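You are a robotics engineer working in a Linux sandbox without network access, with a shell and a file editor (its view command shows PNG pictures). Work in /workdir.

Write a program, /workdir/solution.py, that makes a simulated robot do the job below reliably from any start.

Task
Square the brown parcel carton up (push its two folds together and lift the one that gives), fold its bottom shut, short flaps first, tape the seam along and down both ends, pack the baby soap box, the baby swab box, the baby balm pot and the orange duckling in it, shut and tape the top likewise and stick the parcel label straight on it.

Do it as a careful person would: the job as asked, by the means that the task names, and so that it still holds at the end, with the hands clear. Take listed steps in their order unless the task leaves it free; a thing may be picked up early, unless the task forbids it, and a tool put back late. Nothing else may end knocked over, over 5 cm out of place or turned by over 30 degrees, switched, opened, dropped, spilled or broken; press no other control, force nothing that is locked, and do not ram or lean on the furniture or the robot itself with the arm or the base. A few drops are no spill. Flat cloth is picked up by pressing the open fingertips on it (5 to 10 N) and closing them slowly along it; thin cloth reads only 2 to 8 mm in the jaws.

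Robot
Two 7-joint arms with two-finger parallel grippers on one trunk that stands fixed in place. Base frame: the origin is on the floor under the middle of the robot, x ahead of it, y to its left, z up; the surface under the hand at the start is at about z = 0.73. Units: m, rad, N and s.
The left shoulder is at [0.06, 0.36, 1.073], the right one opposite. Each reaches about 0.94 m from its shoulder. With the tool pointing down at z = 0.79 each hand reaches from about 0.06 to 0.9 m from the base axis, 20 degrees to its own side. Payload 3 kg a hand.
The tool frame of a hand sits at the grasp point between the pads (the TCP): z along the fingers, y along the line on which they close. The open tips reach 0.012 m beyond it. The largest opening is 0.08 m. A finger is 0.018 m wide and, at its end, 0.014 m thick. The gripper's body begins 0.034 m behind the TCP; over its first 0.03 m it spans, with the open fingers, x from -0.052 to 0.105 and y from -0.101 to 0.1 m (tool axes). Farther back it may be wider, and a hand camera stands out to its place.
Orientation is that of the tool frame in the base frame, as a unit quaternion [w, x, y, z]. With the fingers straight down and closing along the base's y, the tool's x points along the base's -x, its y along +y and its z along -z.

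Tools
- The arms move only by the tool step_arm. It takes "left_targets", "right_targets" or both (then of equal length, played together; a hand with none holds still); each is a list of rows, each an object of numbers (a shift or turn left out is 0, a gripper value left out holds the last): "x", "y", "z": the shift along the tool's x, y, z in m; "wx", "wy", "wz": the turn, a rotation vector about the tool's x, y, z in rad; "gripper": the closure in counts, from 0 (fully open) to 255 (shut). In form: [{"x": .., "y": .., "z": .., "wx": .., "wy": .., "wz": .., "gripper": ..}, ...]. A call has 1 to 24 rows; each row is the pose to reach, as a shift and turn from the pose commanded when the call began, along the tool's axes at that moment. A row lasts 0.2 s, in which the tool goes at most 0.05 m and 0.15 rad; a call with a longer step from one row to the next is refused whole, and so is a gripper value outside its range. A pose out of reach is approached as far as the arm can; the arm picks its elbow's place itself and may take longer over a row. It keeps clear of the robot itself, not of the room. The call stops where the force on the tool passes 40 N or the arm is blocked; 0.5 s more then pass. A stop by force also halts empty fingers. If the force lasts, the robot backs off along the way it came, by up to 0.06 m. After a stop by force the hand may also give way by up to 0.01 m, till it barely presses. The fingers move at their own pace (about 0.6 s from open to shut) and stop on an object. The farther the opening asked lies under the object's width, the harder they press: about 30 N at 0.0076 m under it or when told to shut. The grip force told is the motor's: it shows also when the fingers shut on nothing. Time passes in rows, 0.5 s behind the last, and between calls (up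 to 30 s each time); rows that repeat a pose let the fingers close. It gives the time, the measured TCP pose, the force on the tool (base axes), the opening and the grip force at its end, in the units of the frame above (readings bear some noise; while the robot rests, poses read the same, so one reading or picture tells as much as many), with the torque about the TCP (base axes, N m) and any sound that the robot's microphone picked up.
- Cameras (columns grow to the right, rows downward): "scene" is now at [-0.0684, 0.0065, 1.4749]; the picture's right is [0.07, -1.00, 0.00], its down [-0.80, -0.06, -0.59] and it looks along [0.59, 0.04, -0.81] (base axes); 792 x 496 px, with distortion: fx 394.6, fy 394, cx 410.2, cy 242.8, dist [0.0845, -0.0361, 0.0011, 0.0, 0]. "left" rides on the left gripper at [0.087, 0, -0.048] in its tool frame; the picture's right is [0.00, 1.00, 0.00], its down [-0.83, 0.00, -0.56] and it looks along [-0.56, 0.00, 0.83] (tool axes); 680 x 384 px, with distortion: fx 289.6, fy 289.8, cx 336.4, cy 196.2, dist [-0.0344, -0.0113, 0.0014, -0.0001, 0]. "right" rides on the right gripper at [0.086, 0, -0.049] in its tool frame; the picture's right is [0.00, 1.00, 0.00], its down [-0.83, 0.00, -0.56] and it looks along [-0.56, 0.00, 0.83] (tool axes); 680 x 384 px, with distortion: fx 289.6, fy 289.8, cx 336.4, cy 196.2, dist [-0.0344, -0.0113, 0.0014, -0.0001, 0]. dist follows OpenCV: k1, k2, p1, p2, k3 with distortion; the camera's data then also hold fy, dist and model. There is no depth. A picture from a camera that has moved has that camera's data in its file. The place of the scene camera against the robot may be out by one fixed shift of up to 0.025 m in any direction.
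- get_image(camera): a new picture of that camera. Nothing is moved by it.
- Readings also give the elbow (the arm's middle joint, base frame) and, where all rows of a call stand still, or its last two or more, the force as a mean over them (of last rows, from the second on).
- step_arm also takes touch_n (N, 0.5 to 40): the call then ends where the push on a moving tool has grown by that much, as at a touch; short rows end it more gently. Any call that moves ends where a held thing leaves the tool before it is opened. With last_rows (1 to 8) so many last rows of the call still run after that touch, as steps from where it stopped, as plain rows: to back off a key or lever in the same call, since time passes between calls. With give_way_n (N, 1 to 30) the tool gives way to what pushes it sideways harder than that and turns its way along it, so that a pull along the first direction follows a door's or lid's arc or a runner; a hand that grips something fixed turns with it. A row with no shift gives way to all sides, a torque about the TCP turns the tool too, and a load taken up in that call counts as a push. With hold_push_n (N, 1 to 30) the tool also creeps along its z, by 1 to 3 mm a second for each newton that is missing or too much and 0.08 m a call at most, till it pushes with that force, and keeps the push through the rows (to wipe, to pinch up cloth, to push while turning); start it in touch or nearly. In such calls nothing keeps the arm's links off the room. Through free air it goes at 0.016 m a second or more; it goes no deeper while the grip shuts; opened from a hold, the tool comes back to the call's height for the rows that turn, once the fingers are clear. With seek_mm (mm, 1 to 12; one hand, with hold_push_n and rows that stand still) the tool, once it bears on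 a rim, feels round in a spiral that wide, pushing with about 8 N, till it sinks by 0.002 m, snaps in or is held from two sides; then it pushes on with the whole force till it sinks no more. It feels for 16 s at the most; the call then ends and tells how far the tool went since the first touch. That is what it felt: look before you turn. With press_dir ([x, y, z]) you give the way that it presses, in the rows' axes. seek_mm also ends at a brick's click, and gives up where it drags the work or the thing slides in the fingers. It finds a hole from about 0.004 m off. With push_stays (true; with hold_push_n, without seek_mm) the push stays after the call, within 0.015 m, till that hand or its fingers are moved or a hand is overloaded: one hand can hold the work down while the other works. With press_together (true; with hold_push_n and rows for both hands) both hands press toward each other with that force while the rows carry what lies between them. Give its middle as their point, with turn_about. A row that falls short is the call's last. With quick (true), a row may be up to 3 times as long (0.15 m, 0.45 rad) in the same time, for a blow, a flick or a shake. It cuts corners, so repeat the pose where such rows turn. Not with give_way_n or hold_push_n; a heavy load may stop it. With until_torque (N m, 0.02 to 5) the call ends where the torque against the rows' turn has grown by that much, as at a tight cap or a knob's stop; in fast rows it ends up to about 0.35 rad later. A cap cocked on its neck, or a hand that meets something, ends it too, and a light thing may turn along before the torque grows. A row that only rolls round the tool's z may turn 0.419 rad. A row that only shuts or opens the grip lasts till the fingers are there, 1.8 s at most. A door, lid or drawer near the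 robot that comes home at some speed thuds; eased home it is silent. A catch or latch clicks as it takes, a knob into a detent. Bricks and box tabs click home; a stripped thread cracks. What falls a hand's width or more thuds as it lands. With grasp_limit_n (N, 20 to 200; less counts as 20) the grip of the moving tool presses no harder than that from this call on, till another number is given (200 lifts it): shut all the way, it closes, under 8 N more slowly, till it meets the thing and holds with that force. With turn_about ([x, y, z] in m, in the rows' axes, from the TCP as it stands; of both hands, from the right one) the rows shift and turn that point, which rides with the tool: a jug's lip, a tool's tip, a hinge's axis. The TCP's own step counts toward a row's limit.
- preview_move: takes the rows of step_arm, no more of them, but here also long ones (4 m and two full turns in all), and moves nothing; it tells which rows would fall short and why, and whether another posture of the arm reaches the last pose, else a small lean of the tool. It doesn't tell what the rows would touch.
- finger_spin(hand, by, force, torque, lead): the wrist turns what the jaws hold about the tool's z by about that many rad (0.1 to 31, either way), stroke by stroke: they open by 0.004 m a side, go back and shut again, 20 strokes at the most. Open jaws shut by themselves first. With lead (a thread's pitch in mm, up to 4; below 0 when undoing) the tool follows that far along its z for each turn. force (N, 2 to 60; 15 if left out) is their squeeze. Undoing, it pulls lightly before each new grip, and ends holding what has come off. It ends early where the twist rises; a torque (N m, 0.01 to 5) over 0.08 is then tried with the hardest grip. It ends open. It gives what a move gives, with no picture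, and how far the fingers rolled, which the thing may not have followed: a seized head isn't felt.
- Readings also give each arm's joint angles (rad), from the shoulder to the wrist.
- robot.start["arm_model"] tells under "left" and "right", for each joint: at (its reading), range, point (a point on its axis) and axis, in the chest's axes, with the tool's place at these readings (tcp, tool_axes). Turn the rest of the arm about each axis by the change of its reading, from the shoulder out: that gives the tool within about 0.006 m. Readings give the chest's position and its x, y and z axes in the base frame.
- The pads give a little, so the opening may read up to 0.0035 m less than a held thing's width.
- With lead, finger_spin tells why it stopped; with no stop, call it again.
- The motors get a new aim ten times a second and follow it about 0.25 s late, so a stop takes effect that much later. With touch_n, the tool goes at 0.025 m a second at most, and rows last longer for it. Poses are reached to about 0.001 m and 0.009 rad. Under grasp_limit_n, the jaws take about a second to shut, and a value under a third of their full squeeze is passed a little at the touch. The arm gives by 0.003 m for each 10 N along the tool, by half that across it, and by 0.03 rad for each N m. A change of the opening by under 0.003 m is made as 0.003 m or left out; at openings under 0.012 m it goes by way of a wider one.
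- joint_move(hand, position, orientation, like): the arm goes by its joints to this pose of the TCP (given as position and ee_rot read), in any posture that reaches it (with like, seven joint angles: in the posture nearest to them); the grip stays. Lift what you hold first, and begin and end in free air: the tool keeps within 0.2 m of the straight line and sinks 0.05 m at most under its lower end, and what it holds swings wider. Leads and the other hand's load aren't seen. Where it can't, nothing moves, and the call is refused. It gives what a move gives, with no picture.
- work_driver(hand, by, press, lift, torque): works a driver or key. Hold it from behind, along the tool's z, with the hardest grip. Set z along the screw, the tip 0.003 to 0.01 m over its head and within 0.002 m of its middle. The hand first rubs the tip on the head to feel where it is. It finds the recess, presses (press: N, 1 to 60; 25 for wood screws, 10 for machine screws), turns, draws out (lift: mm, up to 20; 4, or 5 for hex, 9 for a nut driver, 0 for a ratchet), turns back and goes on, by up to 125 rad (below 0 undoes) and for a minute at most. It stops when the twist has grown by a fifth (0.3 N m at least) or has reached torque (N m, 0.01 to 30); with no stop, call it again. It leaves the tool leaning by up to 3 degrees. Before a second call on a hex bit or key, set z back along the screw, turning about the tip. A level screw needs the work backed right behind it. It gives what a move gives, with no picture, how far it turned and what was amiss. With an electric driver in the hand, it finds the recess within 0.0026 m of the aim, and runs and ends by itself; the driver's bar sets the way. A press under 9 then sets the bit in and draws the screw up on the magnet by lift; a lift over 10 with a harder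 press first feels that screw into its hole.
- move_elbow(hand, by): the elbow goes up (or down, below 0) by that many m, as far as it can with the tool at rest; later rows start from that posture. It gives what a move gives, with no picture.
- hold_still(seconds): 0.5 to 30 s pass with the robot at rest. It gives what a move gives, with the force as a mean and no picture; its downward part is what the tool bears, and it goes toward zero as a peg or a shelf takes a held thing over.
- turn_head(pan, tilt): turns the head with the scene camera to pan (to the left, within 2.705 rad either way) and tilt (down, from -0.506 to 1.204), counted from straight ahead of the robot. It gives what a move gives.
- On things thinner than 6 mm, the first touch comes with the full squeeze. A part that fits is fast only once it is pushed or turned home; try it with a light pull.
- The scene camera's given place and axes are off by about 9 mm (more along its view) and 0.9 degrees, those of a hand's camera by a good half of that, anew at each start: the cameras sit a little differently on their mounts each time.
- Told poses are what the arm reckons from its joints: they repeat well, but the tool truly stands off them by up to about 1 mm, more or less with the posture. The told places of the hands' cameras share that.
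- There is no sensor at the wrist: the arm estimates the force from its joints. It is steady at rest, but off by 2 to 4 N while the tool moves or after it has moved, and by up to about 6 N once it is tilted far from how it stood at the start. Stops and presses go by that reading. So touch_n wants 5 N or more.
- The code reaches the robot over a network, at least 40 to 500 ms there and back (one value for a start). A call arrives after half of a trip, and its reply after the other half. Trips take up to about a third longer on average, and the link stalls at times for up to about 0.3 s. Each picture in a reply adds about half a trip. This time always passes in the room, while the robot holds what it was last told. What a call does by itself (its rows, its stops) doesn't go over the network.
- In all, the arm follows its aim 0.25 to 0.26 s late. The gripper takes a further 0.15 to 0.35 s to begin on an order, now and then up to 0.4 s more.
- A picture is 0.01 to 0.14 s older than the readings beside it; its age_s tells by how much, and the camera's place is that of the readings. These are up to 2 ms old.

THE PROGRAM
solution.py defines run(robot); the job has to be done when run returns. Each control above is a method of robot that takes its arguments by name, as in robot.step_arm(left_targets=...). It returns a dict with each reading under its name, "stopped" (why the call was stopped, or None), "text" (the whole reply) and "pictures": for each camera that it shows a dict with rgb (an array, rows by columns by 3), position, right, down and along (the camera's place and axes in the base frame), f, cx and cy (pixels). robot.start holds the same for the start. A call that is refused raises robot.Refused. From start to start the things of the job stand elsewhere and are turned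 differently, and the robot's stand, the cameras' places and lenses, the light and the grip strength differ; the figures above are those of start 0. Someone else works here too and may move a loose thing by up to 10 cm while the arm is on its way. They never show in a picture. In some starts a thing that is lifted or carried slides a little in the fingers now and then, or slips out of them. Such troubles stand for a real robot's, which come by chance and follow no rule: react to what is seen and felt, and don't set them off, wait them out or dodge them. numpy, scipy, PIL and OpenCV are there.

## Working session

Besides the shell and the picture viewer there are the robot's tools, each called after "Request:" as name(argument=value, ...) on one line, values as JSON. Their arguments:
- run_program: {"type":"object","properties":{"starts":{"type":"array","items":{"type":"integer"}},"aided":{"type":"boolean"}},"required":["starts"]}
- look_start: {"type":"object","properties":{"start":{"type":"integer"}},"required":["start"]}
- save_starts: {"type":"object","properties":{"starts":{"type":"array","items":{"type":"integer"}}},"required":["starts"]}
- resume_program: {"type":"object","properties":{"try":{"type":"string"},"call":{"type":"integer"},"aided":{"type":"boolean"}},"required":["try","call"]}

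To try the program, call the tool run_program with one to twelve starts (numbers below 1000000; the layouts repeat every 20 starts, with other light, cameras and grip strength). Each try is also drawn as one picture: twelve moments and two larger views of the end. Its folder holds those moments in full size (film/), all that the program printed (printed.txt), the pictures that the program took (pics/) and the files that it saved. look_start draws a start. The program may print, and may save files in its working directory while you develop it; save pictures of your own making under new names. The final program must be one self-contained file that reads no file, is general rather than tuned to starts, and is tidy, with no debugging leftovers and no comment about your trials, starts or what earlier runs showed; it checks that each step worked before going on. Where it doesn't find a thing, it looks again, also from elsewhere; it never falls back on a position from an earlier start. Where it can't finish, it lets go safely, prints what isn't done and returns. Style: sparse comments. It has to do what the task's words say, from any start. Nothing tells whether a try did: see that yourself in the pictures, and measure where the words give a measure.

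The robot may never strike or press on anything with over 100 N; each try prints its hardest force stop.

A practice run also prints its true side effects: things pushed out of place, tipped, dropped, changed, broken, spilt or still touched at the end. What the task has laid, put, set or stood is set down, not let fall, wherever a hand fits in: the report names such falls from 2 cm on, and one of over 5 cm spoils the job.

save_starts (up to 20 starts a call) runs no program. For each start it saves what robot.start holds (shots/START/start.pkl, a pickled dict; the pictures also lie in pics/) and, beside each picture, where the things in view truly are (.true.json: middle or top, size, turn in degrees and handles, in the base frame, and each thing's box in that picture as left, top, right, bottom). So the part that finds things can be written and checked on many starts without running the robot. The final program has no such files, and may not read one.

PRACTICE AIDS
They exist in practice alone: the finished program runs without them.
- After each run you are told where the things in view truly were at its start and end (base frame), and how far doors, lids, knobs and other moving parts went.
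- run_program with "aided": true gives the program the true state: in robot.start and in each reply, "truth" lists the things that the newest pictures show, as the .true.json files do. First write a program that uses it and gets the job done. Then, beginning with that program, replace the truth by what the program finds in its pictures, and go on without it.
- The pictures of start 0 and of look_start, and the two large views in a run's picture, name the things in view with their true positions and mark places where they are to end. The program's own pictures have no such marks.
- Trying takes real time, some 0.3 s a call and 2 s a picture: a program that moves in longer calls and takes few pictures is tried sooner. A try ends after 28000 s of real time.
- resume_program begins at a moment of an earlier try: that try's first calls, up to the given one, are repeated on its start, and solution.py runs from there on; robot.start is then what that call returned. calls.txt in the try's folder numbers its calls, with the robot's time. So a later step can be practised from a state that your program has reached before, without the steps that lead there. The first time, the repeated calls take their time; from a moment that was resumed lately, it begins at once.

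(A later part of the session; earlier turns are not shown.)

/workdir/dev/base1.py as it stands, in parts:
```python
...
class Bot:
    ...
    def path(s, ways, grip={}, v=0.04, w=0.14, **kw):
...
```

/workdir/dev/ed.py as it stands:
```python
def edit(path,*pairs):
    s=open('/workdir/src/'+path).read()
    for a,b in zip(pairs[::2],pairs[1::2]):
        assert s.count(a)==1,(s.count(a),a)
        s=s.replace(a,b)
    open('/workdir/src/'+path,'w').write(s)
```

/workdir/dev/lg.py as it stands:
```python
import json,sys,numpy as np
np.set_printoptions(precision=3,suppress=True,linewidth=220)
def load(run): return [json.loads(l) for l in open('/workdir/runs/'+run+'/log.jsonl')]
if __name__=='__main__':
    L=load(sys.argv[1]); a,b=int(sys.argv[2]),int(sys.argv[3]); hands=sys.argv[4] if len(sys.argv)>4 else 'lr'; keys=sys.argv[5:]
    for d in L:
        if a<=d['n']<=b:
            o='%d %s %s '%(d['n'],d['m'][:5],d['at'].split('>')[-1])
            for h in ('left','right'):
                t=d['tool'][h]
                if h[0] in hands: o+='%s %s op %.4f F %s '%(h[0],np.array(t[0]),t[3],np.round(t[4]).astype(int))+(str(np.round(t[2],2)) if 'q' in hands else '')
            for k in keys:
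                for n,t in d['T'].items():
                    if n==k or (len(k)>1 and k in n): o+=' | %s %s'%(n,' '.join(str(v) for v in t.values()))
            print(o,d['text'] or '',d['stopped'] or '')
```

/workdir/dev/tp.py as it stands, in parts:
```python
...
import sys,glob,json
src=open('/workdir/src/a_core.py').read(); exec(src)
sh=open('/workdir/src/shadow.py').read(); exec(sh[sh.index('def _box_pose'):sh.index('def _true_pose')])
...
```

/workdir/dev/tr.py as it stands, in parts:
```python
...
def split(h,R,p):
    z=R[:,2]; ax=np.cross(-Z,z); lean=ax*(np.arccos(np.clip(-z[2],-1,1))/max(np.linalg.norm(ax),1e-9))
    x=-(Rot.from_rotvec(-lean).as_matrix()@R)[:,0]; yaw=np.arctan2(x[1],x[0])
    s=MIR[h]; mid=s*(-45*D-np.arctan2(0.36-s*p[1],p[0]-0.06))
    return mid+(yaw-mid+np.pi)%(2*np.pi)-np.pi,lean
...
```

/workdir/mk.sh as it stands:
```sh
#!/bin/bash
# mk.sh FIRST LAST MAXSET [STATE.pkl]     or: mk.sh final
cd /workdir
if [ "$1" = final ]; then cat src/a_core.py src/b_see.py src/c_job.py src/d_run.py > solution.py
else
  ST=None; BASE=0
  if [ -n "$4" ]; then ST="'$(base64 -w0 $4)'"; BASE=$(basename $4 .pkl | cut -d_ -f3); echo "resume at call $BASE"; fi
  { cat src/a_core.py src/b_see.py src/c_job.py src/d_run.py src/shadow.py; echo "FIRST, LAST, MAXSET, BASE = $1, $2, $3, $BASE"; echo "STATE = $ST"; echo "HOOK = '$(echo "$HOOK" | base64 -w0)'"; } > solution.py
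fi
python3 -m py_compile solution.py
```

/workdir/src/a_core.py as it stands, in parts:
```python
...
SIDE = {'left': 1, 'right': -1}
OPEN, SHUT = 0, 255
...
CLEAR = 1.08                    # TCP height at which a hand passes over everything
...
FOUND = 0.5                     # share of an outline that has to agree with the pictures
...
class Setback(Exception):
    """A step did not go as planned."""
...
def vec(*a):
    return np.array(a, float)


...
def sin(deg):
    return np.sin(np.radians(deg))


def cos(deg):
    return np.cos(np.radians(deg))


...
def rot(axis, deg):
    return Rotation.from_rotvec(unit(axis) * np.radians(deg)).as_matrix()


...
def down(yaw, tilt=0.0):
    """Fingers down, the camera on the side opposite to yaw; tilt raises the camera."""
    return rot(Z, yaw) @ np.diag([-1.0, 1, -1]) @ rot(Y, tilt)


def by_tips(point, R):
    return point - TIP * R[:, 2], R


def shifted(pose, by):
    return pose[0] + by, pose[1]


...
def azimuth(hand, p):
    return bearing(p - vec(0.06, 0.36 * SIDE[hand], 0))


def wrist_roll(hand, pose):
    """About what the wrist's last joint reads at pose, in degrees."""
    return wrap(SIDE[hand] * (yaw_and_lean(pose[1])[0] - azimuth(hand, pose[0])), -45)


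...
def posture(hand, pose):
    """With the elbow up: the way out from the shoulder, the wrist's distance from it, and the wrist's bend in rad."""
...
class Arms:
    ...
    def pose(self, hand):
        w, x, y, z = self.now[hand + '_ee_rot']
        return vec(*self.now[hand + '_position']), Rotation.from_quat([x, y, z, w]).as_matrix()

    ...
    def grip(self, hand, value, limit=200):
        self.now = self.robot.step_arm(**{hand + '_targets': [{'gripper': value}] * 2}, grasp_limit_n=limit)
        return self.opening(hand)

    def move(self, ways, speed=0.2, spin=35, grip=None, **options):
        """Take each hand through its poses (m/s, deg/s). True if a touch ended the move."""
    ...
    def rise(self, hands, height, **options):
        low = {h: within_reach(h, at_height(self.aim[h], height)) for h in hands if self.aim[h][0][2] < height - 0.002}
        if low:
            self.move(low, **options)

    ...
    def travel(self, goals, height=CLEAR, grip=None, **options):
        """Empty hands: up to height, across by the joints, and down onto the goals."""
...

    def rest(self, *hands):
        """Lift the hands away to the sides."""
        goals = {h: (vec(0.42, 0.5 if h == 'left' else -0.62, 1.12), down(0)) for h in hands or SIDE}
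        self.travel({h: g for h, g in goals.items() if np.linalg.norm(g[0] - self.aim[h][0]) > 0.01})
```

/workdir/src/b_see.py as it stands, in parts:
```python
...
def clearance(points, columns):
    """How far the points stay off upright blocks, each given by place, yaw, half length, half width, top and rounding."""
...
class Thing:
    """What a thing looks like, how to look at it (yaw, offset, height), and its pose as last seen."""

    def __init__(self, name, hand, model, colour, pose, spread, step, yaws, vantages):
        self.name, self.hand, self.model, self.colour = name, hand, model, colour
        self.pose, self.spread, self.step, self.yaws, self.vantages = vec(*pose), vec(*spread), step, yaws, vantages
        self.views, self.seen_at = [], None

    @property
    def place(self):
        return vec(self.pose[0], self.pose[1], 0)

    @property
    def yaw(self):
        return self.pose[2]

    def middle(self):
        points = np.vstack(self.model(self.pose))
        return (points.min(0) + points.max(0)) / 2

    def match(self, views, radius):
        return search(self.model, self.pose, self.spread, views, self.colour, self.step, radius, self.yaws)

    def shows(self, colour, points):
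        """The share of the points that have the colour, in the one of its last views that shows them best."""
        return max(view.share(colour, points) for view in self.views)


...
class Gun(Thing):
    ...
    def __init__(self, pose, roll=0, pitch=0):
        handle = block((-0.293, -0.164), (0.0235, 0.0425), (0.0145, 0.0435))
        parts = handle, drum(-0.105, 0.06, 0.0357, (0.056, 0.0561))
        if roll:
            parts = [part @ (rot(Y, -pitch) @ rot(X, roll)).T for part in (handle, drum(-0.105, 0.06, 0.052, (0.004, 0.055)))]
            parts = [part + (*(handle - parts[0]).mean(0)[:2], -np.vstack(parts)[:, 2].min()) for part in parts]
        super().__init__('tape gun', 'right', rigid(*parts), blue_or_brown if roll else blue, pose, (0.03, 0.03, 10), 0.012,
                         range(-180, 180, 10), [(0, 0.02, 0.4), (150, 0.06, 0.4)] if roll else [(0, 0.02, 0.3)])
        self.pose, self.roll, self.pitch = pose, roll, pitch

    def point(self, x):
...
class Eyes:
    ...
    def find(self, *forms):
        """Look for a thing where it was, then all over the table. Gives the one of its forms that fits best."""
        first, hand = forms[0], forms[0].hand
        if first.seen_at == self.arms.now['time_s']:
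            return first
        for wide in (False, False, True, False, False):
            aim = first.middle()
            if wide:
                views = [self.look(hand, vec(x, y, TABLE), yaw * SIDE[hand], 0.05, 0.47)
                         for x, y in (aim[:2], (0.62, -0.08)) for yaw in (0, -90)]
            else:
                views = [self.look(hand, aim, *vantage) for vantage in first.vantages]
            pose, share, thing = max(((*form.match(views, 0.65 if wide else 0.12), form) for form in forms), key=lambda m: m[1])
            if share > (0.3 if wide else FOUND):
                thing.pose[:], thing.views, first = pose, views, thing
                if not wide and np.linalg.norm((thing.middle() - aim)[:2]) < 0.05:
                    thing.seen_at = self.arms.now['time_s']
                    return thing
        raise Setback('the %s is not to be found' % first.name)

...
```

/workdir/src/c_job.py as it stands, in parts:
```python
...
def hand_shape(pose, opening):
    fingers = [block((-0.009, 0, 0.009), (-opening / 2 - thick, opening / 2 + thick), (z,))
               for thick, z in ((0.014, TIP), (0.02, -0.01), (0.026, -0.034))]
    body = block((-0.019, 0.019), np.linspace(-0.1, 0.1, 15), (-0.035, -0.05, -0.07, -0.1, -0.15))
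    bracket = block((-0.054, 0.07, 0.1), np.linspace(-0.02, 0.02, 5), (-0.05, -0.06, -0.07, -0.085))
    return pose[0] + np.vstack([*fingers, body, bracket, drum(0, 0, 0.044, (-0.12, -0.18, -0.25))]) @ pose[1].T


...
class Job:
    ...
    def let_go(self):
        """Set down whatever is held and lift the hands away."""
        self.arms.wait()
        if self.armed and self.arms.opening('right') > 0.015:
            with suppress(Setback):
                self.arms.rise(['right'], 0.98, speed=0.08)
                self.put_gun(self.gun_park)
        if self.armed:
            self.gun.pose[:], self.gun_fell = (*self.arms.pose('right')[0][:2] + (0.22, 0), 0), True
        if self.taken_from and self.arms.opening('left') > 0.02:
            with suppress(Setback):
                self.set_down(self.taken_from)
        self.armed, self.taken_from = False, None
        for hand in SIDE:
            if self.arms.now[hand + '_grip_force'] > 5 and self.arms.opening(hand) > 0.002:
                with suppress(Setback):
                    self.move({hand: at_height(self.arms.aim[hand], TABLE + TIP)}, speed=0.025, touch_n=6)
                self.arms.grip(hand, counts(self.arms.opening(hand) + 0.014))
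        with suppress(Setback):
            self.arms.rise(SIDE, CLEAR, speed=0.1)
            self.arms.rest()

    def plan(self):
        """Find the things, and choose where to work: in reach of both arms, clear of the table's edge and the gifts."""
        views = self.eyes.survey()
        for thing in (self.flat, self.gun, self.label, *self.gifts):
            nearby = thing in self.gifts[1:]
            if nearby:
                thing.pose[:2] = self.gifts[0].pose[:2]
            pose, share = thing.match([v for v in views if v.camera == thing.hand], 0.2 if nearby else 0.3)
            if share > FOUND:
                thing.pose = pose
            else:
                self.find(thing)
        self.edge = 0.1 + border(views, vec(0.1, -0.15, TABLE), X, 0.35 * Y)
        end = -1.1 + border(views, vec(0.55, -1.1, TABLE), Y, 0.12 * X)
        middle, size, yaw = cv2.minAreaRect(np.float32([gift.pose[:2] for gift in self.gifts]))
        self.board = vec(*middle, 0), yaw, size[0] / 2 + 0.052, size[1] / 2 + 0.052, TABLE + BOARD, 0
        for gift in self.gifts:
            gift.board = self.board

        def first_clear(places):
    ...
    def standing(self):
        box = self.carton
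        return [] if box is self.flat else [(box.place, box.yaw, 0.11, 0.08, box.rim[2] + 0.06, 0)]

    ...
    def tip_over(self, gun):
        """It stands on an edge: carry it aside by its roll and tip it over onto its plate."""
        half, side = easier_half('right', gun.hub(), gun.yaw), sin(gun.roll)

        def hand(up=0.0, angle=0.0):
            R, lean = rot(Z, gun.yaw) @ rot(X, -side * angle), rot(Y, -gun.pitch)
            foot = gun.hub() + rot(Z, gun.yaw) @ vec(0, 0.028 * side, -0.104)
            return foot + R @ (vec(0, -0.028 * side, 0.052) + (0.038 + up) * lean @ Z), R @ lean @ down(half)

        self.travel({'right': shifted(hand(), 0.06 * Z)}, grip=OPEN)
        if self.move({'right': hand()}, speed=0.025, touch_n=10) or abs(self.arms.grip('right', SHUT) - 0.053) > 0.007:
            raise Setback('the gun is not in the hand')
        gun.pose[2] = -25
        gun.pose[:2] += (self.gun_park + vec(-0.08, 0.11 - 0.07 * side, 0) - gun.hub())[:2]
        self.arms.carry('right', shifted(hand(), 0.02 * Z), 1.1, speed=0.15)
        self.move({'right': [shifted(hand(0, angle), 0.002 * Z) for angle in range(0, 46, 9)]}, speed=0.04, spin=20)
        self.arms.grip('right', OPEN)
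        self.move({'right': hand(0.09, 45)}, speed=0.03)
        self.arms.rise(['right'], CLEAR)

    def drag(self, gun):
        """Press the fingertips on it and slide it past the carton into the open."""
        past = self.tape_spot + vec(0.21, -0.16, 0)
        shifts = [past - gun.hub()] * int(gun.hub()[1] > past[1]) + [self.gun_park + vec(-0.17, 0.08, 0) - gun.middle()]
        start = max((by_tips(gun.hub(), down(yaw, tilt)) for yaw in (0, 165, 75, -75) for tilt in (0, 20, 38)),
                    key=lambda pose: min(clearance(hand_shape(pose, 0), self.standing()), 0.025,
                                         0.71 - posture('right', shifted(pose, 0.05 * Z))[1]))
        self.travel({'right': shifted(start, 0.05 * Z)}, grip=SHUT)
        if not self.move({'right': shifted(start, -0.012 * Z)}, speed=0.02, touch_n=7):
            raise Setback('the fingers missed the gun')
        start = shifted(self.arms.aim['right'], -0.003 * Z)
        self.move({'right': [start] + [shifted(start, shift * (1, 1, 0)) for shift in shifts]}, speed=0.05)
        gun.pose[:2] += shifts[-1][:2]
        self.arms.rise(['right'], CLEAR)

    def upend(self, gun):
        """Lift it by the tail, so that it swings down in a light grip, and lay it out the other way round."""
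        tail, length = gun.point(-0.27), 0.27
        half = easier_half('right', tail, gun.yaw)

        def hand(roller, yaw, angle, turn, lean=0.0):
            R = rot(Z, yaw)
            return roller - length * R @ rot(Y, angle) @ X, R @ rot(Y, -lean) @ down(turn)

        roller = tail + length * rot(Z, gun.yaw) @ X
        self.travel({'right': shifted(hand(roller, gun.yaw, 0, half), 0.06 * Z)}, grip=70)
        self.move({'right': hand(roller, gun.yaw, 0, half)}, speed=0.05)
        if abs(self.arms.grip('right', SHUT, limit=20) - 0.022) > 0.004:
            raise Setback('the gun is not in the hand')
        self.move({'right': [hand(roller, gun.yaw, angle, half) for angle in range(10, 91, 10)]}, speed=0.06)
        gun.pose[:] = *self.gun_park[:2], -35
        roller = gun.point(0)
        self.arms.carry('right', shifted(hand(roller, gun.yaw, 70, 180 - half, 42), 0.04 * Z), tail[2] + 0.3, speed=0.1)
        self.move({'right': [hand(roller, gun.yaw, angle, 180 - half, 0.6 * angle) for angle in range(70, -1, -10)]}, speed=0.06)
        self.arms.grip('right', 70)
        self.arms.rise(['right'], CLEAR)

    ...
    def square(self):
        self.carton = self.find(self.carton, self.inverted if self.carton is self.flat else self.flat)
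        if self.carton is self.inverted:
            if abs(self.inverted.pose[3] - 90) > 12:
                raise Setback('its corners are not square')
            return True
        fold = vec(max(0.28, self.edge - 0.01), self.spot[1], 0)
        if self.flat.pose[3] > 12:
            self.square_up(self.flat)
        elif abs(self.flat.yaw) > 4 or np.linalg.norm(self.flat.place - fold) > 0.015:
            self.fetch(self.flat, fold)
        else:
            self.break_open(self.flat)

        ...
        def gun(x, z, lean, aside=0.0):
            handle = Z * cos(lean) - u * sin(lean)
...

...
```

```bash
cd /workdir; grep -A12 "DROP\|at 274" runs/104_start10/full.txt | head -20; python3 dev/lg.py 104_start10 271 318 r tape c | grep -v look | grep -v snap | cut -c1-240; echo; sed -n '/at 222/,$p' runs/104_start17/full.txt | grep -v "find carton"; python3 dev/lg.py 104_start17 219 420 r tape | grep -v look | grep -v snap | grep -v "_gun"| cut -c1-200
```

```text
    at 274 step:1753 seal:1382 tape:1413 roll:1408 move:174 drop:17
== 4 tape the bottom call 278 t=645
  283 find carton 0.477 -0.201 24 89 86 83 48 57 err 2 -1 -1 -1 -1 -5 2 4 share 0.75
  306 find gun 0.689 -0.014 -159 err -2 -1 0 share 0.86
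== 4 tape the bottom call 315 t=767
    at 340 step:1753 seal:1374 find2:1719 find:786
== 4 tape the bottom call 342 t=841
    at 366 step:1753 seal:1374 find2:1719 find:786
== 4 tape the bottom call 368 t=912
    at 392 step:1753 seal:1374 find2:1719 find:786
== 4 tape the bottom call 394 t=984
    at 418 step:1753 seal:1374 find2:1719 find:786
== 4 tape the bottom call 420 t=1056
271 step_ tape:1412 r [ 0.524 -0.667  0.859] op 0.0220 F [ 0  4 -2]  | blue tape gun [0.565, -0.65, 0.86] 0.0 0 | c [0.444, -0.131, 0.861] -154.0 90  
272 step_ tape:1413 r [ 0.683 -0.162  1.094] op 0.0220 F [-1  4 -1]  | blue tape gun [0.694, -0.158, 1.052] -153.0 90 | c [0.444, -0.131, 0.861] -154.0 90  
273 step_ tape:1413 r [ 0.683 -0.162  1.094] op 0.0610 F [0 4 3]  | c [0.444, -0.131, 0.861] -154.0 90 ['heard: thud'] 
274 step_ tape:1413 r [ 0.683 -0.162  1.094] op 0.0000 F [-2  3  2]  | c [0.444, -0.131, 0.861] -154.0 90  
275 hold_ let_go:897 r [ 0.683 -0.162  1.094] op 0.0000 F [-2  3  2]  | c [0.444, -0.131, 0.861] -154.0 90  
276 step_ let_go:914 r [ 0.683 -0.162  1.094] op 0.0000 F [0 2 2]  | c [0.444, -0.13, 0.861] -155.0 90  
277 joint let_go:915 r [ 0.683 -0.162  1.094] op 0.0000 F [-1  2  1]  | blue tape gun [0.84, -0.009, 0.759] -159.0 0 | c [0.444, -0.13, 0.861] -155.0 90  
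278 joint let_go:915 r [ 0.42  -0.621  1.12 ] op 0.0000 F [-1  2  0]  | c [0.444, -0.13, 0.861] -155.0 90  
307 step_ drag:1034 r [ 0.666 -0.095  1.081] op 0.0800 F [0 2 0]  | blue tape gun [0.84, -0.009, 0.759] -159.0 0 | c [0.444, -0.13, 0.861] -155.0 90  
308 joint drag:1034 r [ 0.804 -0.031  1.081] op 0.0800 F [-1  3  1]  | blue tape gun [0.84, -0.009, 0.759] -159.0 0 | c [0.444, -0.13, 0.861] -155.0 90  
309 step_ drag:1034 r [ 0.805 -0.031  0.847] op 0.0000 F [0 4 0]  | blue tape gun [0.84, -0.009, 0.759] -159.0 0 | c [0.444, -0.13, 0.861] -155.0 90  
310 step_ drag:1035 r [ 0.804 -0.03   0.803] op 0.0000 F [-1  4  2]  | blue tape gun [0.84, -0.009, 0.759] -159.0 0 | c [0.444, -0.13, 0.861] -155.0 90  stopped in row 14 (right hand): the force on the tool changed by as much as was asked; 
311 step_ drag:1038 r [ 0.731 -0.244  0.803] op 0.0000 F [1 5 5]  | blue tape gun [0.762, -0.206, 0.759] -144.0 0 | c [0.403, -0.201, 0.862] -164.0 90  
312 step_ drag:1038 r [ 0.622 -0.449  0.803] op 0.0000 F [1 5 7]  | blue tape gun [0.653, -0.409, 0.759] -143.0 0 | c [0.293, -0.231, 0.824] -176.0 88  
313 step_ drag:1038 r [ 0.479 -0.636  0.802] op 0.0000 F [ 1  7 11]  | blue tape gun [0.512, -0.597, 0.759] -144.0 0 | c [0.293, -0.231, 0.824] -176.0 88  
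314 step_ drag:1038 r [ 0.467 -0.652  0.803] op 0.0000 F [ 3  4 10]  | blue tape gun [0.499, -0.613, 0.759] -144.0 0 | c [0.293, -0.231, 0.824] -176.0 88  
315 step_ drag:1040 r [ 0.466 -0.652  1.078] op 0.0000 F [0 4 0]  | blue tape gun [0.498, -0.613, 0.759] -144.0 0 | c [0.292, -0.23, 0.824] -177.0 89  

    at 222 step:1753 seal:1382 tape:1413 roll:1408 move:174 drop:17
== 4 tape the bottom call 226 t=461
    at 263 step:1753 seal:1376 lay_gun:958 find2:1719 find:786
== 4 tape the bottom call 265 t=561
    at 297 step:1753 seal:1376 lay_gun:958 find2:1719 find:786
== 4 tape the bottom call 299 t=654
  331 find gun 0.841 -0.216 -48 err 22 19 1 share 0.50
    at 335 step:1753 seal:1376 lay_gun:964 tip_over:1018
== 4 tape the bottom call 340 t=759
  350 find gun 0.808 -0.238 -56 err 13 10 -0 share 0.75
== 4 tape the bottom call 361 t=807
  374 find gun 0.567 -0.668 -42 err 0 -0 -0 share 0.98
  378 confirm gun 0.567 -0.668 -42 err 0 -0 -0
== 4 tape the bottom call 387 t=858
  402 find gun 0.658 -0.660 0 err 1 0 0 share 0.99
== 4 tape the bottom call 404 t=893
  411 find gun 0.658 -0.660 0 err 1 -0 0 share 0.99
  415 confirm gun 0.658 -0.660 0 err 1 -0 0
  421 confirm carton 0.472 -0.167 30 88 86 83 48 61 err 1 -0 -0 -2 -1 -4 1 9
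== 4 tape the bottom call 449 t=1004
219 step_ tape:1412 r [ 0.475 -0.627  0.858] op 0.0221 F [ 0  0 -3]  | blue tape gun [0.514, -0.61, 0.858] 0.0 0  
220 step_ tape:1413 r [ 0.681 -0.251  1.117] op 0.0221 F [ 0 -1 -2]  | blue tape gun [0.695, -0.243, 1.077] -156.0 90  
221 step_ tape:1413 r [ 0.681 -0.25   1.118] op 0.0611 F [ 0 -3  0]  ['heard: thud'] 
222 step_ tape:1413 r [ 0.681 -0.251  1.118] op 0.0000 F [2 0 2]   
223 hold_ let_go:897 r [ 0.681 -0.251  1.118] op 0.0000 F [2 0 2]   
224 step_ let_go:914 r [ 0.682 -0.251  1.118] op 0.0000 F [2 0 2]   
225 joint let_go:915 r [ 0.682 -0.251  1.117] op 0.0000 F [1 1 1]  | blue tape gun [0.765, -0.096, 0.784] -49.0 117  
226 joint let_go:915 r [ 0.42 -0.62  1.12] op 0.0000 F [2 0 1]   
264 hold_ let_go:897 r [ 0.751 -0.071  1.081] op 0.0800 F [1 0 1]  | blue tape gun [0.765, -0.096, 0.784] -49.0 117  
265 joint let_go:915 r [ 0.42 -0.62  1.12] op 0.0800 F [3 0 1]   
298 hold_ let_go:897 r [ 0.752 -0.067  1.108] op 0.0800 F [-1 -1 -1]  | blue tape gun [0.765, -0.096, 0.784] -49.0 117  
299 joint let_go:915 r [ 0.421 -0.62   1.12 ] op 0.0800 F [ 2 -2 -1]   
332 joint tip_over:1016 r [ 0.789 -0.106  1.08 ] op 0.0800 F [0 0 0]  | blue tape gun [0.765, -0.096, 0.784] -49.0 117  
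333 step_ tip_over:1016 r [ 0.789 -0.106  0.878] op 0.0800 F [0 0 1]  | blue tape gun [0.765, -0.096, 0.784] -49.0 117  
334 step_ tip_over:1017 r [ 0.788 -0.106  0.817] op 0.0800 F [ 2 -1  2]  | blue tape gun [0.765, -0.096, 0.784] -49.0 117  
335 step_ tip_over:1017 r [ 0.789 -0.106  0.822] op 0.0638 F [ 0 -1  6]  | blue tape gun [0.77, -0.095, 0.784] -49.0 110  
336 hold_ let_go:897 r [ 0.789 -0.106  0.822] op 0.0638 F [ 0 -1  6]  | blue tape gun [0.77, -0.095, 0.784] -49.0 110  
337 step_ let_go:911 r [ 0.789 -0.105  0.824] op 0.0613 F [1 1 2]  | blue tape gun [0.772, -0.095, 0.784] -49.0 107  stopped in row 2 (right hand): the force on the tool changed by as much as was aske
338 step_ let_go:912 r [ 0.789 -0.105  0.824] op 0.0760 F [0 1 0]  | blue tape gun [0.767, -0.098, 0.783] -51.0 101  
339 step_ let_go:914 r [ 0.788 -0.108  1.077] op 0.0760 F [2 0 0]  | blue tape gun [0.757, -0.104, 0.779] -56.0 90  
340 joint let_go:915 r [ 0.42  -0.62   1.119] op 0.0760 F [ 0  0 -1]   
351 joint tip_over:1016 r [ 0.77  -0.123  1.081] op 0.0760 F [2 1 0]  | blue tape gun [0.757, -0.104, 0.779] -56.0 90  
352 step_ tip_over:1016 r [ 0.77  -0.123  0.877] op 0.0800 F [ 1  2 -1]  | blue tape gun [0.757, -0.104, 0.779] -56.0 90  
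353 step_ tip_over:1017 r [ 0.771 -0.123  0.817] op 0.0800 F [ 1 -2  0]  | blue tape gun [0.757, -0.104, 0.779] -56.0 90  
354 step_ tip_over:1017 r [ 0.771 -0.122  0.817] op 0.0541 F [-2 -1  4]  | blue tape gun [0.76, -0.103, 0.779] -56.0 90  
355 step_ tip_over:1021 r [ 0.771 -0.123  1.099] op 0.0541 F [ 0  0 -4]  | blue tape gun [0.76, -0.103, 1.061] -56.0 90  
356 step_ tip_over:1021 r [ 0.564 -0.474  0.925] op 0.0541 F [ 2  0 -2]  | blue tape gun [0.544, -0.463, 0.887] -25.0 90  
357 step_ tip_over:1021 r [ 0.564 -0.474  0.837] op 0.0541 F [ 1  0 -3]  | blue tape gun [0.544, -0.463, 0.8] -25.0 90  
358 step_ tip_over:1022 r [ 0.534 -0.537  0.813] op 0.0541 F [ 1 -2 -4]  | blue tape gun [0.526, -0.502, 0.788] -40.0 45  
359 step_ tip_over:1023 r [ 0.534 -0.538  0.813] op 0.0800 F [ 0 -2  0]  | blue tape gun [0.521, -0.507, 0.779] -41.0 41  
360 step_ tip_over:1024 r [ 0.479 -0.578  0.87 ] op 0.0800 F [ 2 -2  0]  | blue tape gun [0.496, -0.536, 0.759] -42.0 0  
361 step_ tip_over:1025 r [ 0.48  -0.578  1.08 ] op 0.0800 F [0 0 1]  | blue tape gun [0.496, -0.536, 0.759] -42.0 0  
419 joint tape:1410 r [ 0.476 -0.627  0.858] op 0.0221 F [ 1 -1 -4]  | blue tape gun [0.516, -0.61, 0.858] 0.0 0  
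420 step_ tape:1410 r [ 0.476 -0.627  0.858] op 0.0221 F [ 0 -1 -4]  | blue tape gun [0.516, -0.61, 0.858] 0.0 0  
```

```bash
cd /workdir; cat > dev/bo.py <<'E'
import glob,json,sys,os,numpy as np
for d in sorted(sum([glob.glob('/workdir/runs/'+g) for g in sys.argv[1:]],[])):
    if not os.path.exists(d+'/log.jsonl'): continue
    L=[json.loads(l) for l in open(d+'/log.jsonl')]
    I=[i for i,e in enumerate(L) if 'break_open' in e['at'].split('>')[-1] and e['m']=='step_arm']
    for i in I:
        e=L[i]
        # the lift call: right hand rises above 0.79 from below 0.77
        if e['tool']['right'][0][2]>0.79 and L[i-1]['tool']['right'][0][2]<0.77 and abs(L[i-1]['tool']['right'][4][0])>10:
            p=L[i-1]['tool']; pr=L[i-5]; c=p and L[i-1]['T'].get('c',{}); 
            w=[v['now'] for k,v in e['T'].items() if k=='c left wall']
            print(d.split('/')[-1][:14],'touch' if pr['stopped'] else 'none ','x %.3f lz %.4f rz %.4f'%(p['left'][0][0],p['left'][0][2],p['right'][0][2]),'F',[round(abs(L[j]['tool'][h][4][0])) for j in (i-3,i-2,i-1) for h in ('left','right')],'Fz',round(p['left'][4][2]),'tilt',c.get('tilt'),'->',e['T'].get('c',{}).get('tilt'),w)
E
python3 dev/bo.py '09*' '104*' | awk '{print}' | cut -c1-130
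```

```text
090_start81 touch x 0.269 lz 0.7434 rz 0.7513 F [19, 18, 28, 30, 34, 34] Fz 3 tilt 0 -> 0 [28.2]
090_start88 none  x 0.272 lz 0.7427 rz 0.7520 F [21, 19, 30, 31, 35, 35] Fz 5 tilt 0 -> 0 [31.3]
090_start89 touch x 0.270 lz 0.7438 rz 0.7512 F [21, 21, 31, 30, 36, 33] Fz 5 tilt 0 -> 0 [30.5]
090_start93 touch x 0.268 lz 0.7433 rz 0.7515 F [17, 21, 26, 30, 33, 35] Fz 4 tilt 0 -> 0 [30.4]
090_start94 none  x 0.321 lz 0.7436 rz 0.7521 F [23, 22, 29, 29, 36, 32] Fz 6 tilt 0 -> 0 [30.6]
090_start95 none  x 0.318 lz 0.7409 rz 0.7514 F [18, 20, 31, 32, 32, 35] Fz 4 tilt 0 -> 0 [30.8]
090_start96 none  x 0.276 lz 0.7436 rz 0.7520 F [20, 20, 28, 29, 35, 36] Fz 5 tilt 0 -> 0 [30.0]
090_start98 touch x 0.272 lz 0.7429 rz 0.7497 F [19, 22, 30, 33, 31, 33] Fz 5 tilt 0 -> 0 [28.8]
095_start100 touch x 0.273 lz 0.7428 rz 0.7510 F [18, 18, 30, 32, 34, 36] Fz 6 tilt 0 -> 0 [30.6]
095_start102 none  x 0.366 lz 0.7424 rz 0.7523 F [20, 20, 32, 30, 34, 33] Fz 3 tilt 1 -> 0 [30.8]
095_start103 touch x 0.274 lz 0.7428 rz 0.7518 F [18, 21, 29, 31, 32, 34] Fz 1 tilt 0 -> 0 [28.5]
095_start105 touch x 0.269 lz 0.7436 rz 0.7510 F [20, 18, 30, 28, 34, 31] Fz 6 tilt 0 -> 0 [30.9]
095_start106 none  x 0.319 lz 0.7432 rz 0.7518 F [21, 19, 32, 29, 35, 35] Fz 6 tilt 0 -> 0 [30.8]
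095_start107 none  x 0.272 lz 0.7410 rz 0.7513 F [19, 18, 31, 29, 34, 32] Fz 2 tilt 0 -> 0 [31.1]
095_start112 none  x 0.271 lz 0.7427 rz 0.7516 F [19, 18, 31, 32, 33, 35] Fz 4 tilt 0 -> 0 [30.9]
095_start114 none  x 0.323 lz 0.7432 rz 0.7525 F [21, 20, 30, 28, 33, 33] Fz 5 tilt 0 -> 0 [31.0]
095_start117 none  x 0.316 lz 0.7406 rz 0.7520 F [20, 20, 30, 30, 36, 35] Fz 3 tilt 0 -> 0 [31.7]
095_start119 none  x 0.277 lz 0.7420 rz 0.7522 F [19, 23, 27, 30, 32, 33] Fz 3 tilt 0 -> 0 [31.2]
099_start121 touch x 0.269 lz 0.7440 rz 0.7517 F [19, 20, 30, 31, 34, 34] Fz 4 tilt 0 -> 0 [28.4]
099_start124 none  x 0.321 lz 0.7425 rz 0.7523 F [19, 19, 30, 30, 35, 37] Fz 9 tilt 0 -> 0 [28.7]
099_start126 none  x 0.317 lz 0.7430 rz 0.7519 F [22, 20, 31, 30, 35, 32] Fz 6 tilt 0 -> 0 [31.1]
099_start128 none  x 0.275 lz 0.7411 rz 0.7512 F [18, 20, 29, 32, 31, 35] Fz -1 tilt 0 -> 0 [28.7]
099_start129 touch x 0.269 lz 0.7434 rz 0.7518 F [23, 22, 31, 29, 35, 34] Fz 7 tilt 0 -> 0 [30.7]
099_start131 touch x 0.269 lz 0.7440 rz 0.7516 F [20, 19, 31, 31, 35, 34] Fz 4 tilt 0 -> 0 [28.5]
099_start133 touch x 0.270 lz 0.7435 rz 0.7515 F [20, 18, 32, 29, 35, 32] Fz 4 tilt 0 -> 0 [30.8]
099_start135 none  x 0.317 lz 0.7405 rz 0.7516 F [22, 22, 30, 29, 34, 33] Fz 2 tilt 0 -> 0 [31.7]
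099_start136 none  x 0.278 lz 0.7441 rz 0.7513 F [22, 20, 32, 29, 33, 33] Fz 4 tilt 0 -> 0 [30.4]
099_start138 touch x 0.272 lz 0.7434 rz 0.7510 F [19, 19, 32, 30, 35, 33] Fz 4 tilt 0 -> 0 [30.7]
104_start0 touch x 0.271 lz 0.7425 rz 0.7520 F [21, 23, 28, 30, 32, 35] Fz 4 tilt 0 -> 0 [30.7]
104_start1 touch x 0.269 lz 0.7433 rz 0.7517 F [20, 19, 29, 28, 33, 33] Fz 3 tilt 0 -> 0 [30.4]
104_start10 none  x 0.367 lz 0.7416 rz 0.7524 F [21, 19, 30, 28, 35, 33] Fz 1 tilt 0 -> 0 [30.8]
104_start12 none  x 0.270 lz 0.7429 rz 0.7515 F [18, 20, 30, 33, 32, 32] Fz 5 tilt 0 -> 0 [28.5]
104_start17 none  x 0.316 lz 0.7416 rz 0.7518 F [18, 19, 31, 31, 34, 32] Fz 0 tilt 0 -> 0 [30.3]
104_start19 none  x 0.277 lz 0.7419 rz 0.7508 F [20, 21, 30, 31, 33, 33] Fz 1 tilt 0 -> 0 [31.0]
104_start2 none  x 0.366 lz 0.7425 rz 0.7528 F [19, 23, 28, 29, 33, 36] Fz 6 tilt 1 -> 12 [2.0]
104_start5 touch x 0.270 lz 0.7429 rz 0.7512 F [21, 19, 31, 30, 34, 35] Fz 1 tilt 0 -> 0 [30.9]
```

```bash
cd /workdir; sed -i "s/'tilt',c.get('tilt')/[L[j]['T'].get('c left wall',{}).get('now') for j in (i-3,i-2,i-1)],'fold %.3f'%(c['centre'][0]-0.105),'edge %.3f'%__import__('pickle').load(open(glob.glob(d+'\/state_2*')[0],'rb'))['attrs']['edge'],'cz',c['centre'][2],'tilt',c.get('tilt')/" dev/bo.py; python3 dev/bo.py '*_start2' '*_start42' '*_start102' '*_start10' '*_start70' '099*' 2>&1| cut -c1-170 | tail -26
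```

```text
087_start70 none  x 0.366 lz 0.7426 rz 0.7526 F [20, 21, 29, 32, 33, 35] Fz 4 [2.0, 2.1, 2.1] fold 0.375 edge 0.386 cz 0.734 tilt 1 -> 0 [30.9]
095_start102 none  x 0.366 lz 0.7424 rz 0.7523 F [20, 20, 32, 30, 34, 33] Fz 3 [2.0, 2.0, 2.1] fold 0.375 edge 0.386 cz 0.734 tilt 1 -> 0 [30.8]
099_start121 touch x 0.269 lz 0.7440 rz 0.7517 F [19, 20, 30, 31, 34, 34] Fz 4 [3.0, 4.3, 4.6] fold 0.277 edge 0.234 cz 0.732 tilt 0 -> 0 [28.4]
099_start124 none  x 0.321 lz 0.7425 rz 0.7523 F [19, 19, 30, 30, 35, 37] Fz 9 [2.0, 4.4, 5.0] fold 0.330 edge 0.336 cz 0.732 tilt 0 -> 0 [28.7]
099_start126 none  x 0.317 lz 0.7430 rz 0.7519 F [22, 20, 31, 30, 35, 32] Fz 6 [2.0, 2.1, 4.8] fold 0.327 edge 0.336 cz 0.732 tilt 0 -> 0 [31.1]
099_start128 none  x 0.275 lz 0.7411 rz 0.7512 F [18, 20, 29, 32, 31, 35] Fz -1 [2.0, 4.4, 4.5] fold 0.283 edge 0.286 cz 0.732 tilt 0 -> 0 [28.7]
099_start129 touch x 0.269 lz 0.7434 rz 0.7518 F [23, 22, 31, 29, 35, 34] Fz 7 [3.5, 4.4, 4.9] fold 0.278 edge 0.236 cz 0.732 tilt 0 -> 0 [30.7]
099_start131 touch x 0.269 lz 0.7440 rz 0.7516 F [20, 19, 31, 31, 35, 34] Fz 4 [3.6, 4.5, 4.8] fold 0.278 edge 0.236 cz 0.732 tilt 0 -> 0 [28.5]
099_start133 touch x 0.270 lz 0.7435 rz 0.7515 F [20, 18, 32, 29, 35, 32] Fz 4 [3.3, 4.4, 4.5] fold 0.279 edge 0.234 cz 0.732 tilt 0 -> 0 [30.8]
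099_start135 none  x 0.317 lz 0.7405 rz 0.7516 F [22, 22, 30, 29, 34, 33] Fz 2 [2.0, 2.0, 5.0] fold 0.327 edge 0.334 cz 0.732 tilt 0 -> 0 [31.7]
099_start136 none  x 0.278 lz 0.7441 rz 0.7513 F [22, 20, 32, 29, 33, 33] Fz 4 [3.4, 4.5, 4.7] fold 0.286 edge 0.286 cz 0.732 tilt 0 -> 0 [30.4]
099_start138 touch x 0.272 lz 0.7434 rz 0.7510 F [19, 19, 32, 30, 35, 33] Fz 4 [2.2, 4.5, 4.5] fold 0.281 edge 0.236 cz 0.732 tilt 0 -> 0 [30.7]
104_start10 none  x 0.367 lz 0.7416 rz 0.7524 F [21, 19, 30, 28, 35, 33] Fz 1 [2.0, 2.0, 5.1] fold 0.375 edge 0.386 cz 0.732 tilt 0 -> 0 [30.8]
104_start2 none  x 0.366 lz 0.7425 rz 0.7528 F [19, 23, 28, 29, 33, 36] Fz 6 [2.0, 2.0, 2.0] fold 0.375 edge 0.386 cz 0.734 tilt 1 -> 12 [2.0]
```

```bash
cd /workdir; cat > /tmp/lf.py <<'E'
import glob,json,pickle,numpy as np,os
seen={}
for d in sorted(glob.glob('runs/09*')+glob.glob('runs/08*')+glob.glob('runs/104*')):
    s=int(d.split('start')[1])%20
    f=glob.glob(d+'/state_2*')
    if s in seen or not f or not os.path.exists(d+'/log.jsonl'): continue
    a=pickle.load(open(f[0],'rb'))['attrs']
    T={}
    for l in open(d+'/log.jsonl'):
        e=json.loads(l)
        if e['n']>60: break
        T.update(e['T'])
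    if 'parcel leaflet' not in T: continue
    c=np.array(T['parcel leaflet']['centre'][:2]); y=np.radians(T['parcel leaflet']['yaw']); t=np.array([np.cos(y),np.sin(y)]); n=np.array([t[1],-t[0]]); n*=np.sign(-n[0])
    foot=c+0.085*n; P=foot+np.linspace(-0.2,0.2,41)[:,None]*t
    near=P[abs(P[:,1]-a['spot'][1])<0.03]
    seen[s]=1; print(s,'edge %.3f'%a['edge'],'spot',a['spot'][:2].round(2),'leaflet',c,T['parcel leaflet']['yaw'],'foot-edge at spot y: %.3f'%(near[:,0].min()-a['edge']) if len(near) else '','min %.3f'%(P[:,0].min()-a['edge']),'label',T['parcel label']['centre'][:2])
E
python3 /tmp/lf.py | sort -n
```

```text
0 edge 0.236 spot [ 0.46 -0.16] leaflet [ 0.878 -0.044] -81.0 foot-edge at spot y: 0.571 min 0.527 label [0.627, 0.282]
1 edge 0.236 spot [ 0.46 -0.25] leaflet [ 0.801 -0.368] -87.0 foot-edge at spot y: 0.472 min 0.470 label [0.617, 0.084]
2 edge 0.386 spot [ 0.49 -0.16] leaflet [ 0.953 -0.319] -84.0 foot-edge at spot y: 0.463 min 0.462 label [0.81, 0.045]
3 edge 0.236 spot [ 0.46 -0.16] leaflet [ 0.829 -0.249] -98.0 foot-edge at spot y: 0.516 min 0.481 label [0.613, 0.196]
5 edge 0.236 spot [ 0.46 -0.16] leaflet [ 0.872 -0.145] -83.0 foot-edge at spot y: 0.549 min 0.527 label [0.613, 0.176]
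6 edge 0.336 spot [ 0.46 -0.16] leaflet [ 0.984 -0.1  ] -87.0 foot-edge at spot y: 0.565 min 0.553 label [0.717, 0.199]
7 edge 0.284 spot [ 0.46 -0.16] leaflet [ 0.859 -0.184] -78.0 foot-edge at spot y: 0.477 min 0.450 label [0.726, 0.146]
8 edge 0.286 spot [ 0.46 -0.16] leaflet [ 0.868 -0.288] -76.0 foot-edge at spot y: 0.456 min 0.451 label [0.717, 0.096]
9 edge 0.236 spot [ 0.46 -0.16] leaflet [ 0.85  -0.068] -81.0 foot-edge at spot y: 0.538 min 0.499 label [0.589, 0.231]
10 edge 0.386 spot [ 0.49 -0.2 ] leaflet [ 0.97  -0.215] -100.0 foot-edge at spot y: 0.495 min 0.466 label [0.734, 0.09]
11 edge 0.236 spot [ 0.46 -0.16] leaflet [ 0.825 -0.217] -107.0 foot-edge at spot y: 0.511 min 0.449 label [0.624, 0.173]
12 edge 0.286 spot [ 0.46 -0.16] leaflet [ 0.901 -0.167] -91.0 foot-edge at spot y: 0.530 min 0.527 label [0.708, 0.15]
13 edge 0.236 spot [ 0.46 -0.16] leaflet [ 0.864 -0.107] -85.0 foot-edge at spot y: 0.545 min 0.526 label [0.588, 0.157]
14 edge 0.334 spot [ 0.46 -0.16] leaflet [ 0.937 -0.151] -96.0 foot-edge at spot y: 0.514 min 0.498 label [0.734, 0.281]
15 edge 0.336 spot [ 0.46 -0.19] leaflet [ 0.899 -0.261] -83.0 foot-edge at spot y: 0.465 min 0.454 label [0.747, 0.16]
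16 edge 0.286 spot [ 0.46 -0.16] leaflet [ 0.852 -0.209] -93.0 foot-edge at spot y: 0.482 min 0.471 label [0.686, 0.091]
17 edge 0.336 spot [ 0.46 -0.16] leaflet [ 0.903 -0.002] -99.0 foot-edge at spot y: 0.452 min 0.452 label [0.715, 0.323]
18 edge 0.236 spot [ 0.46 -0.16] leaflet [ 0.851 -0.074] -95.0 foot-edge at spot y: 0.520 min 0.513 label [0.631, 0.279]
19 edge 0.286 spot [ 0.46 -0.16] leaflet [ 0.914 -0.15 ] -98.0 foot-edge at spot y: 0.537 min 0.516 label [0.673, 0.148]
```

```bash
cd /workdir; python3 - <<'E'
import sys; sys.path.insert(0,'dev')
from ed import edit
s=open('src/c_job.py').read()
old=s[s.index('    def drag(self, gun):'):s.index('    def upend(self, gun):')]
edit('c_job.py',old,'''    def drag(self, gun):
        """Press the fingertips on it and slide it into the open, the wrist kept far out to clear the carton."""
        hub = gun.hub()
        past = vec(max(self.tape_spot[0] + 0.21, min(hub[0], self.edge + 0.4)), self.tape_spot[1] - 0.18, hub[2])
        end = hub + (self.gun_park + vec(-0.17, 0.08, 0) - gun.middle()) * (1, 1, 0)
        points = [*(np.linspace(hub, past, 6) if hub[1] > past[1] else [hub]), end]

        def press(point, turn):
            poses = [by_tips(point, rot(Z, azimuth('right', point)) @ rot(Y, -lean) @ down(turn)) for lean in range(-10, 41, 5)]
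            return next((pose for pose in poses if posture('right', shifted(pose, 0.05 * Z))[1] < 0.695), poses[-1])

        way = max(([press(point, turn) for point in points] for turn in (0, 75, -75, 180)),
                  key=lambda way: min(clearance(np.vstack([hand_shape(pose, 0) for pose in way]), self.standing()), 0.025))
        self.travel({'right': shifted(way[0], 0.05 * Z)}, grip=SHUT)
        if not self.move({'right': shifted(way[0], -0.012 * Z)}, speed=0.02, touch_n=7):
            raise Setback('the fingers missed the gun')
        lower = self.arms.aim['right'][0] - way[0][0] - 0.003 * Z
        self.move({'right': [shifted(pose, lower) for pose in way]}, speed=0.05)
        gun.pose[:2] += (end - hub)[:2]
        self.arms.rise(['right'], CLEAR)

''',
'''abs(self.arms.grip('right', SHUT) - 0.053) > 0.007''','''abs(self.arms.grip('right', SHUT) - 0.057) > 0.011''',
'''        with suppress(Setback):
            self.arms.rise(SIDE, CLEAR, speed=0.1)
            self.arms.rest()
''','''        with suppress(Setback):
            self.arms.withdraw()
''',
'''fold = vec(max(0.28, self.edge - 0.01), self.spot[1], 0)''','''fold = vec(max(0.28, self.edge + 0.015), self.spot[1], 0)''',
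'''            if share > FOUND:
                thing.pose = pose
            else:
                self.find(thing)''','''            if share > FOUND:
                thing.pose = pose
            else:
                self.find(thing)''')
edit('a_core.py','''    def rest(self, *hands):''','''    def withdraw(self):
        """Lift both hands away from wherever they are, first apart if one arm lies under the other."""
        try:
            self.rise(SIDE, CLEAR, speed=0.1)
        except Setback as setback:
            if 'other arm' in str(setback):
                self.move({h: shifted(self.aim[h], 0.12 * s * Y) for h, s in SIDE.items()}, speed=0.1)
        self.rest()

    def rest(self, *hands):''')
edit('b_see.py','''            if share > (0.3 if wide else FOUND):''','''            if share > (0.3 if wide else thing.least_share):''',
'''    """What a thing looks like, how to look at it (yaw, offset, height), and its pose as last seen."""
''','''    """What a thing looks like, how to look at it (yaw, offset, height), and its pose as last seen."""
    least_share = FOUND
''',
'''        self.pose, self.roll, self.pitch = pose, roll, pitch
''','''        self.pose, self.roll, self.pitch, self.least_share = pose, roll, pitch, 0.38 if roll else FOUND
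''')
E
python3 - <<'E'
exec(open('/workdir/dev/data2.py').read())
for t in (0,75,-75,180,165,120):
    p=vec(0.8,-0.03,0.8); print(t, wrist_roll('right',(p,rot(Z,azimuth('right',p))@down(t))))
E
ls runs/104_start10/state_4* runs/104_start2/state_2*
```

```text
0 0.0
75 -75.0
-75 75.0
180 -180.0
165 -165.0
120 -119.99999999999997
runs/104_start10/state_4_172.pkl
runs/104_start10/state_4_182.pkl
runs/104_start10/state_4_199.pkl
runs/104_start10/state_4_216.pkl
runs/104_start10/state_4_233.pkl
runs/104_start10/state_4_250.pkl
runs/104_start10/state_4_278.pkl
runs/104_start10/state_4_315.pkl
runs/104_start10/state_4_342.pkl
runs/104_start10/state_4_368.pkl
runs/104_start10/state_4_394.pkl
runs/104_start10/state_4_420.pkl
runs/104_start2/state_2_102.pkl
runs/104_start2/state_2_105.pkl
runs/104_start2/state_2_50.pkl
runs/104_start2/state_2_65.pkl
runs/104_start2/state_2_93.pkl
runs/104_start2/state_2_96.pkl
runs/104_start2/state_2_99.pkl
```

```bash
cd /workdir; sed -n '/== 3/,/at 274/p' runs/104_start10/full.txt | cut -c1-150; grep plan runs/104_start10/full.txt; HOOK='job.steps=4' ./mk.sh 4 4 2 runs/104_start10/state_4_278.pkl
```

```text
== 3 fold the bottom shut call 130 t=285
  135 confirm carton 0.492 -0.197 92 88 -2 4 -11 0 err 1 2 1 -1 -2 3 -3 -0
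== 3 fold the bottom shut call 139 t=308
  146 find carton 0.493 -0.196 92 88 62 64 -10 -0 err 1 -1 1 -2 -3 -0 -2 -1 share 0.78
  151 confirm carton 0.493 -0.196 92 88 62 64 -10 -0 err 1 -1 1 -2 -3 -0 -2 -1
== 3 fold the bottom shut call 166 t=372
  172 find carton 0.504 -0.193 90 88 82 84 46 55 err 2 1 0 -1 -5 -4 1 3 share 0.77
== 4 tape the bottom call 172 t=388
  177 confirm carton 0.504 -0.193 90 88 82 84 46 55 err 2 1 0 -1 -5 -4 1 3
== 4 tape the bottom call 182 t=414
  189 find carton 0.457 -0.213 26 87 85 85 46 68 err 2 -1 0 -2 -2 -2 1 15 share 0.74
  194 confirm carton 0.457 -0.213 26 87 85 85 46 68 err 2 -1 0 -2 -2 -2 1 15
== 4 tape the bottom call 199 t=456
  206 find carton 0.515 -0.184 25 88 88 85 50 54 err 1 -2 -1 -1 1 -2 5 2 share 0.68
  211 confirm carton 0.515 -0.184 25 88 88 85 50 54 err 1 -2 -1 -1 1 -2 5 2
== 4 tape the bottom call 216 t=498
  223 find carton 0.467 -0.207 25 88 85 84 45 60 err 2 -1 -1 -2 -2 -3 0 9 share 0.71
  228 confirm carton 0.467 -0.207 25 88 85 84 45 60 err 2 -1 -1 -2 -2 -3 0 9
== 4 tape the bottom call 233 t=539
  240 find carton 0.507 -0.188 26 89 84 83 48 51 err 1 -2 -0 -1 -3 -4 3 0 share 0.70
  245 confirm carton 0.507 -0.188 26 89 84 83 48 51 err 1 -2 -0 -1 -3 -4 3 0
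== 4 tape the bottom call 250 t=580
  257 find carton 0.480 -0.202 25 88 85 84 46 54 err 2 -2 -1 -1 -2 -3 1 3 share 0.69
  260 find gun 0.706 -0.700 0 err 0 -0 0 share 0.99
  264 confirm gun 0.706 -0.700 0 err 0 -0 0
  270 confirm carton 0.480 -0.202 25 88 85 84 46 54 err 2 -2 -1 -1 -2 -3 1 3
  ! 273 seal:1382>tape:1413 ['heard: thud']
    at 274 step:1753 seal:1382 tape:1413 roll:1408 move:174 drop:17
  plan {'edge': 0.386, 'spot': [0.491, -0.2, 0.0], 'tape_spot': [0.485, -0.197, 0.0], 'flip_spot': [0.496, -0.25, 0.0], 'gun_home': [0.784, -0.579, 14.812], 'gun_park': [0.706, -0.7, 0.0]}
resume at call 278
```

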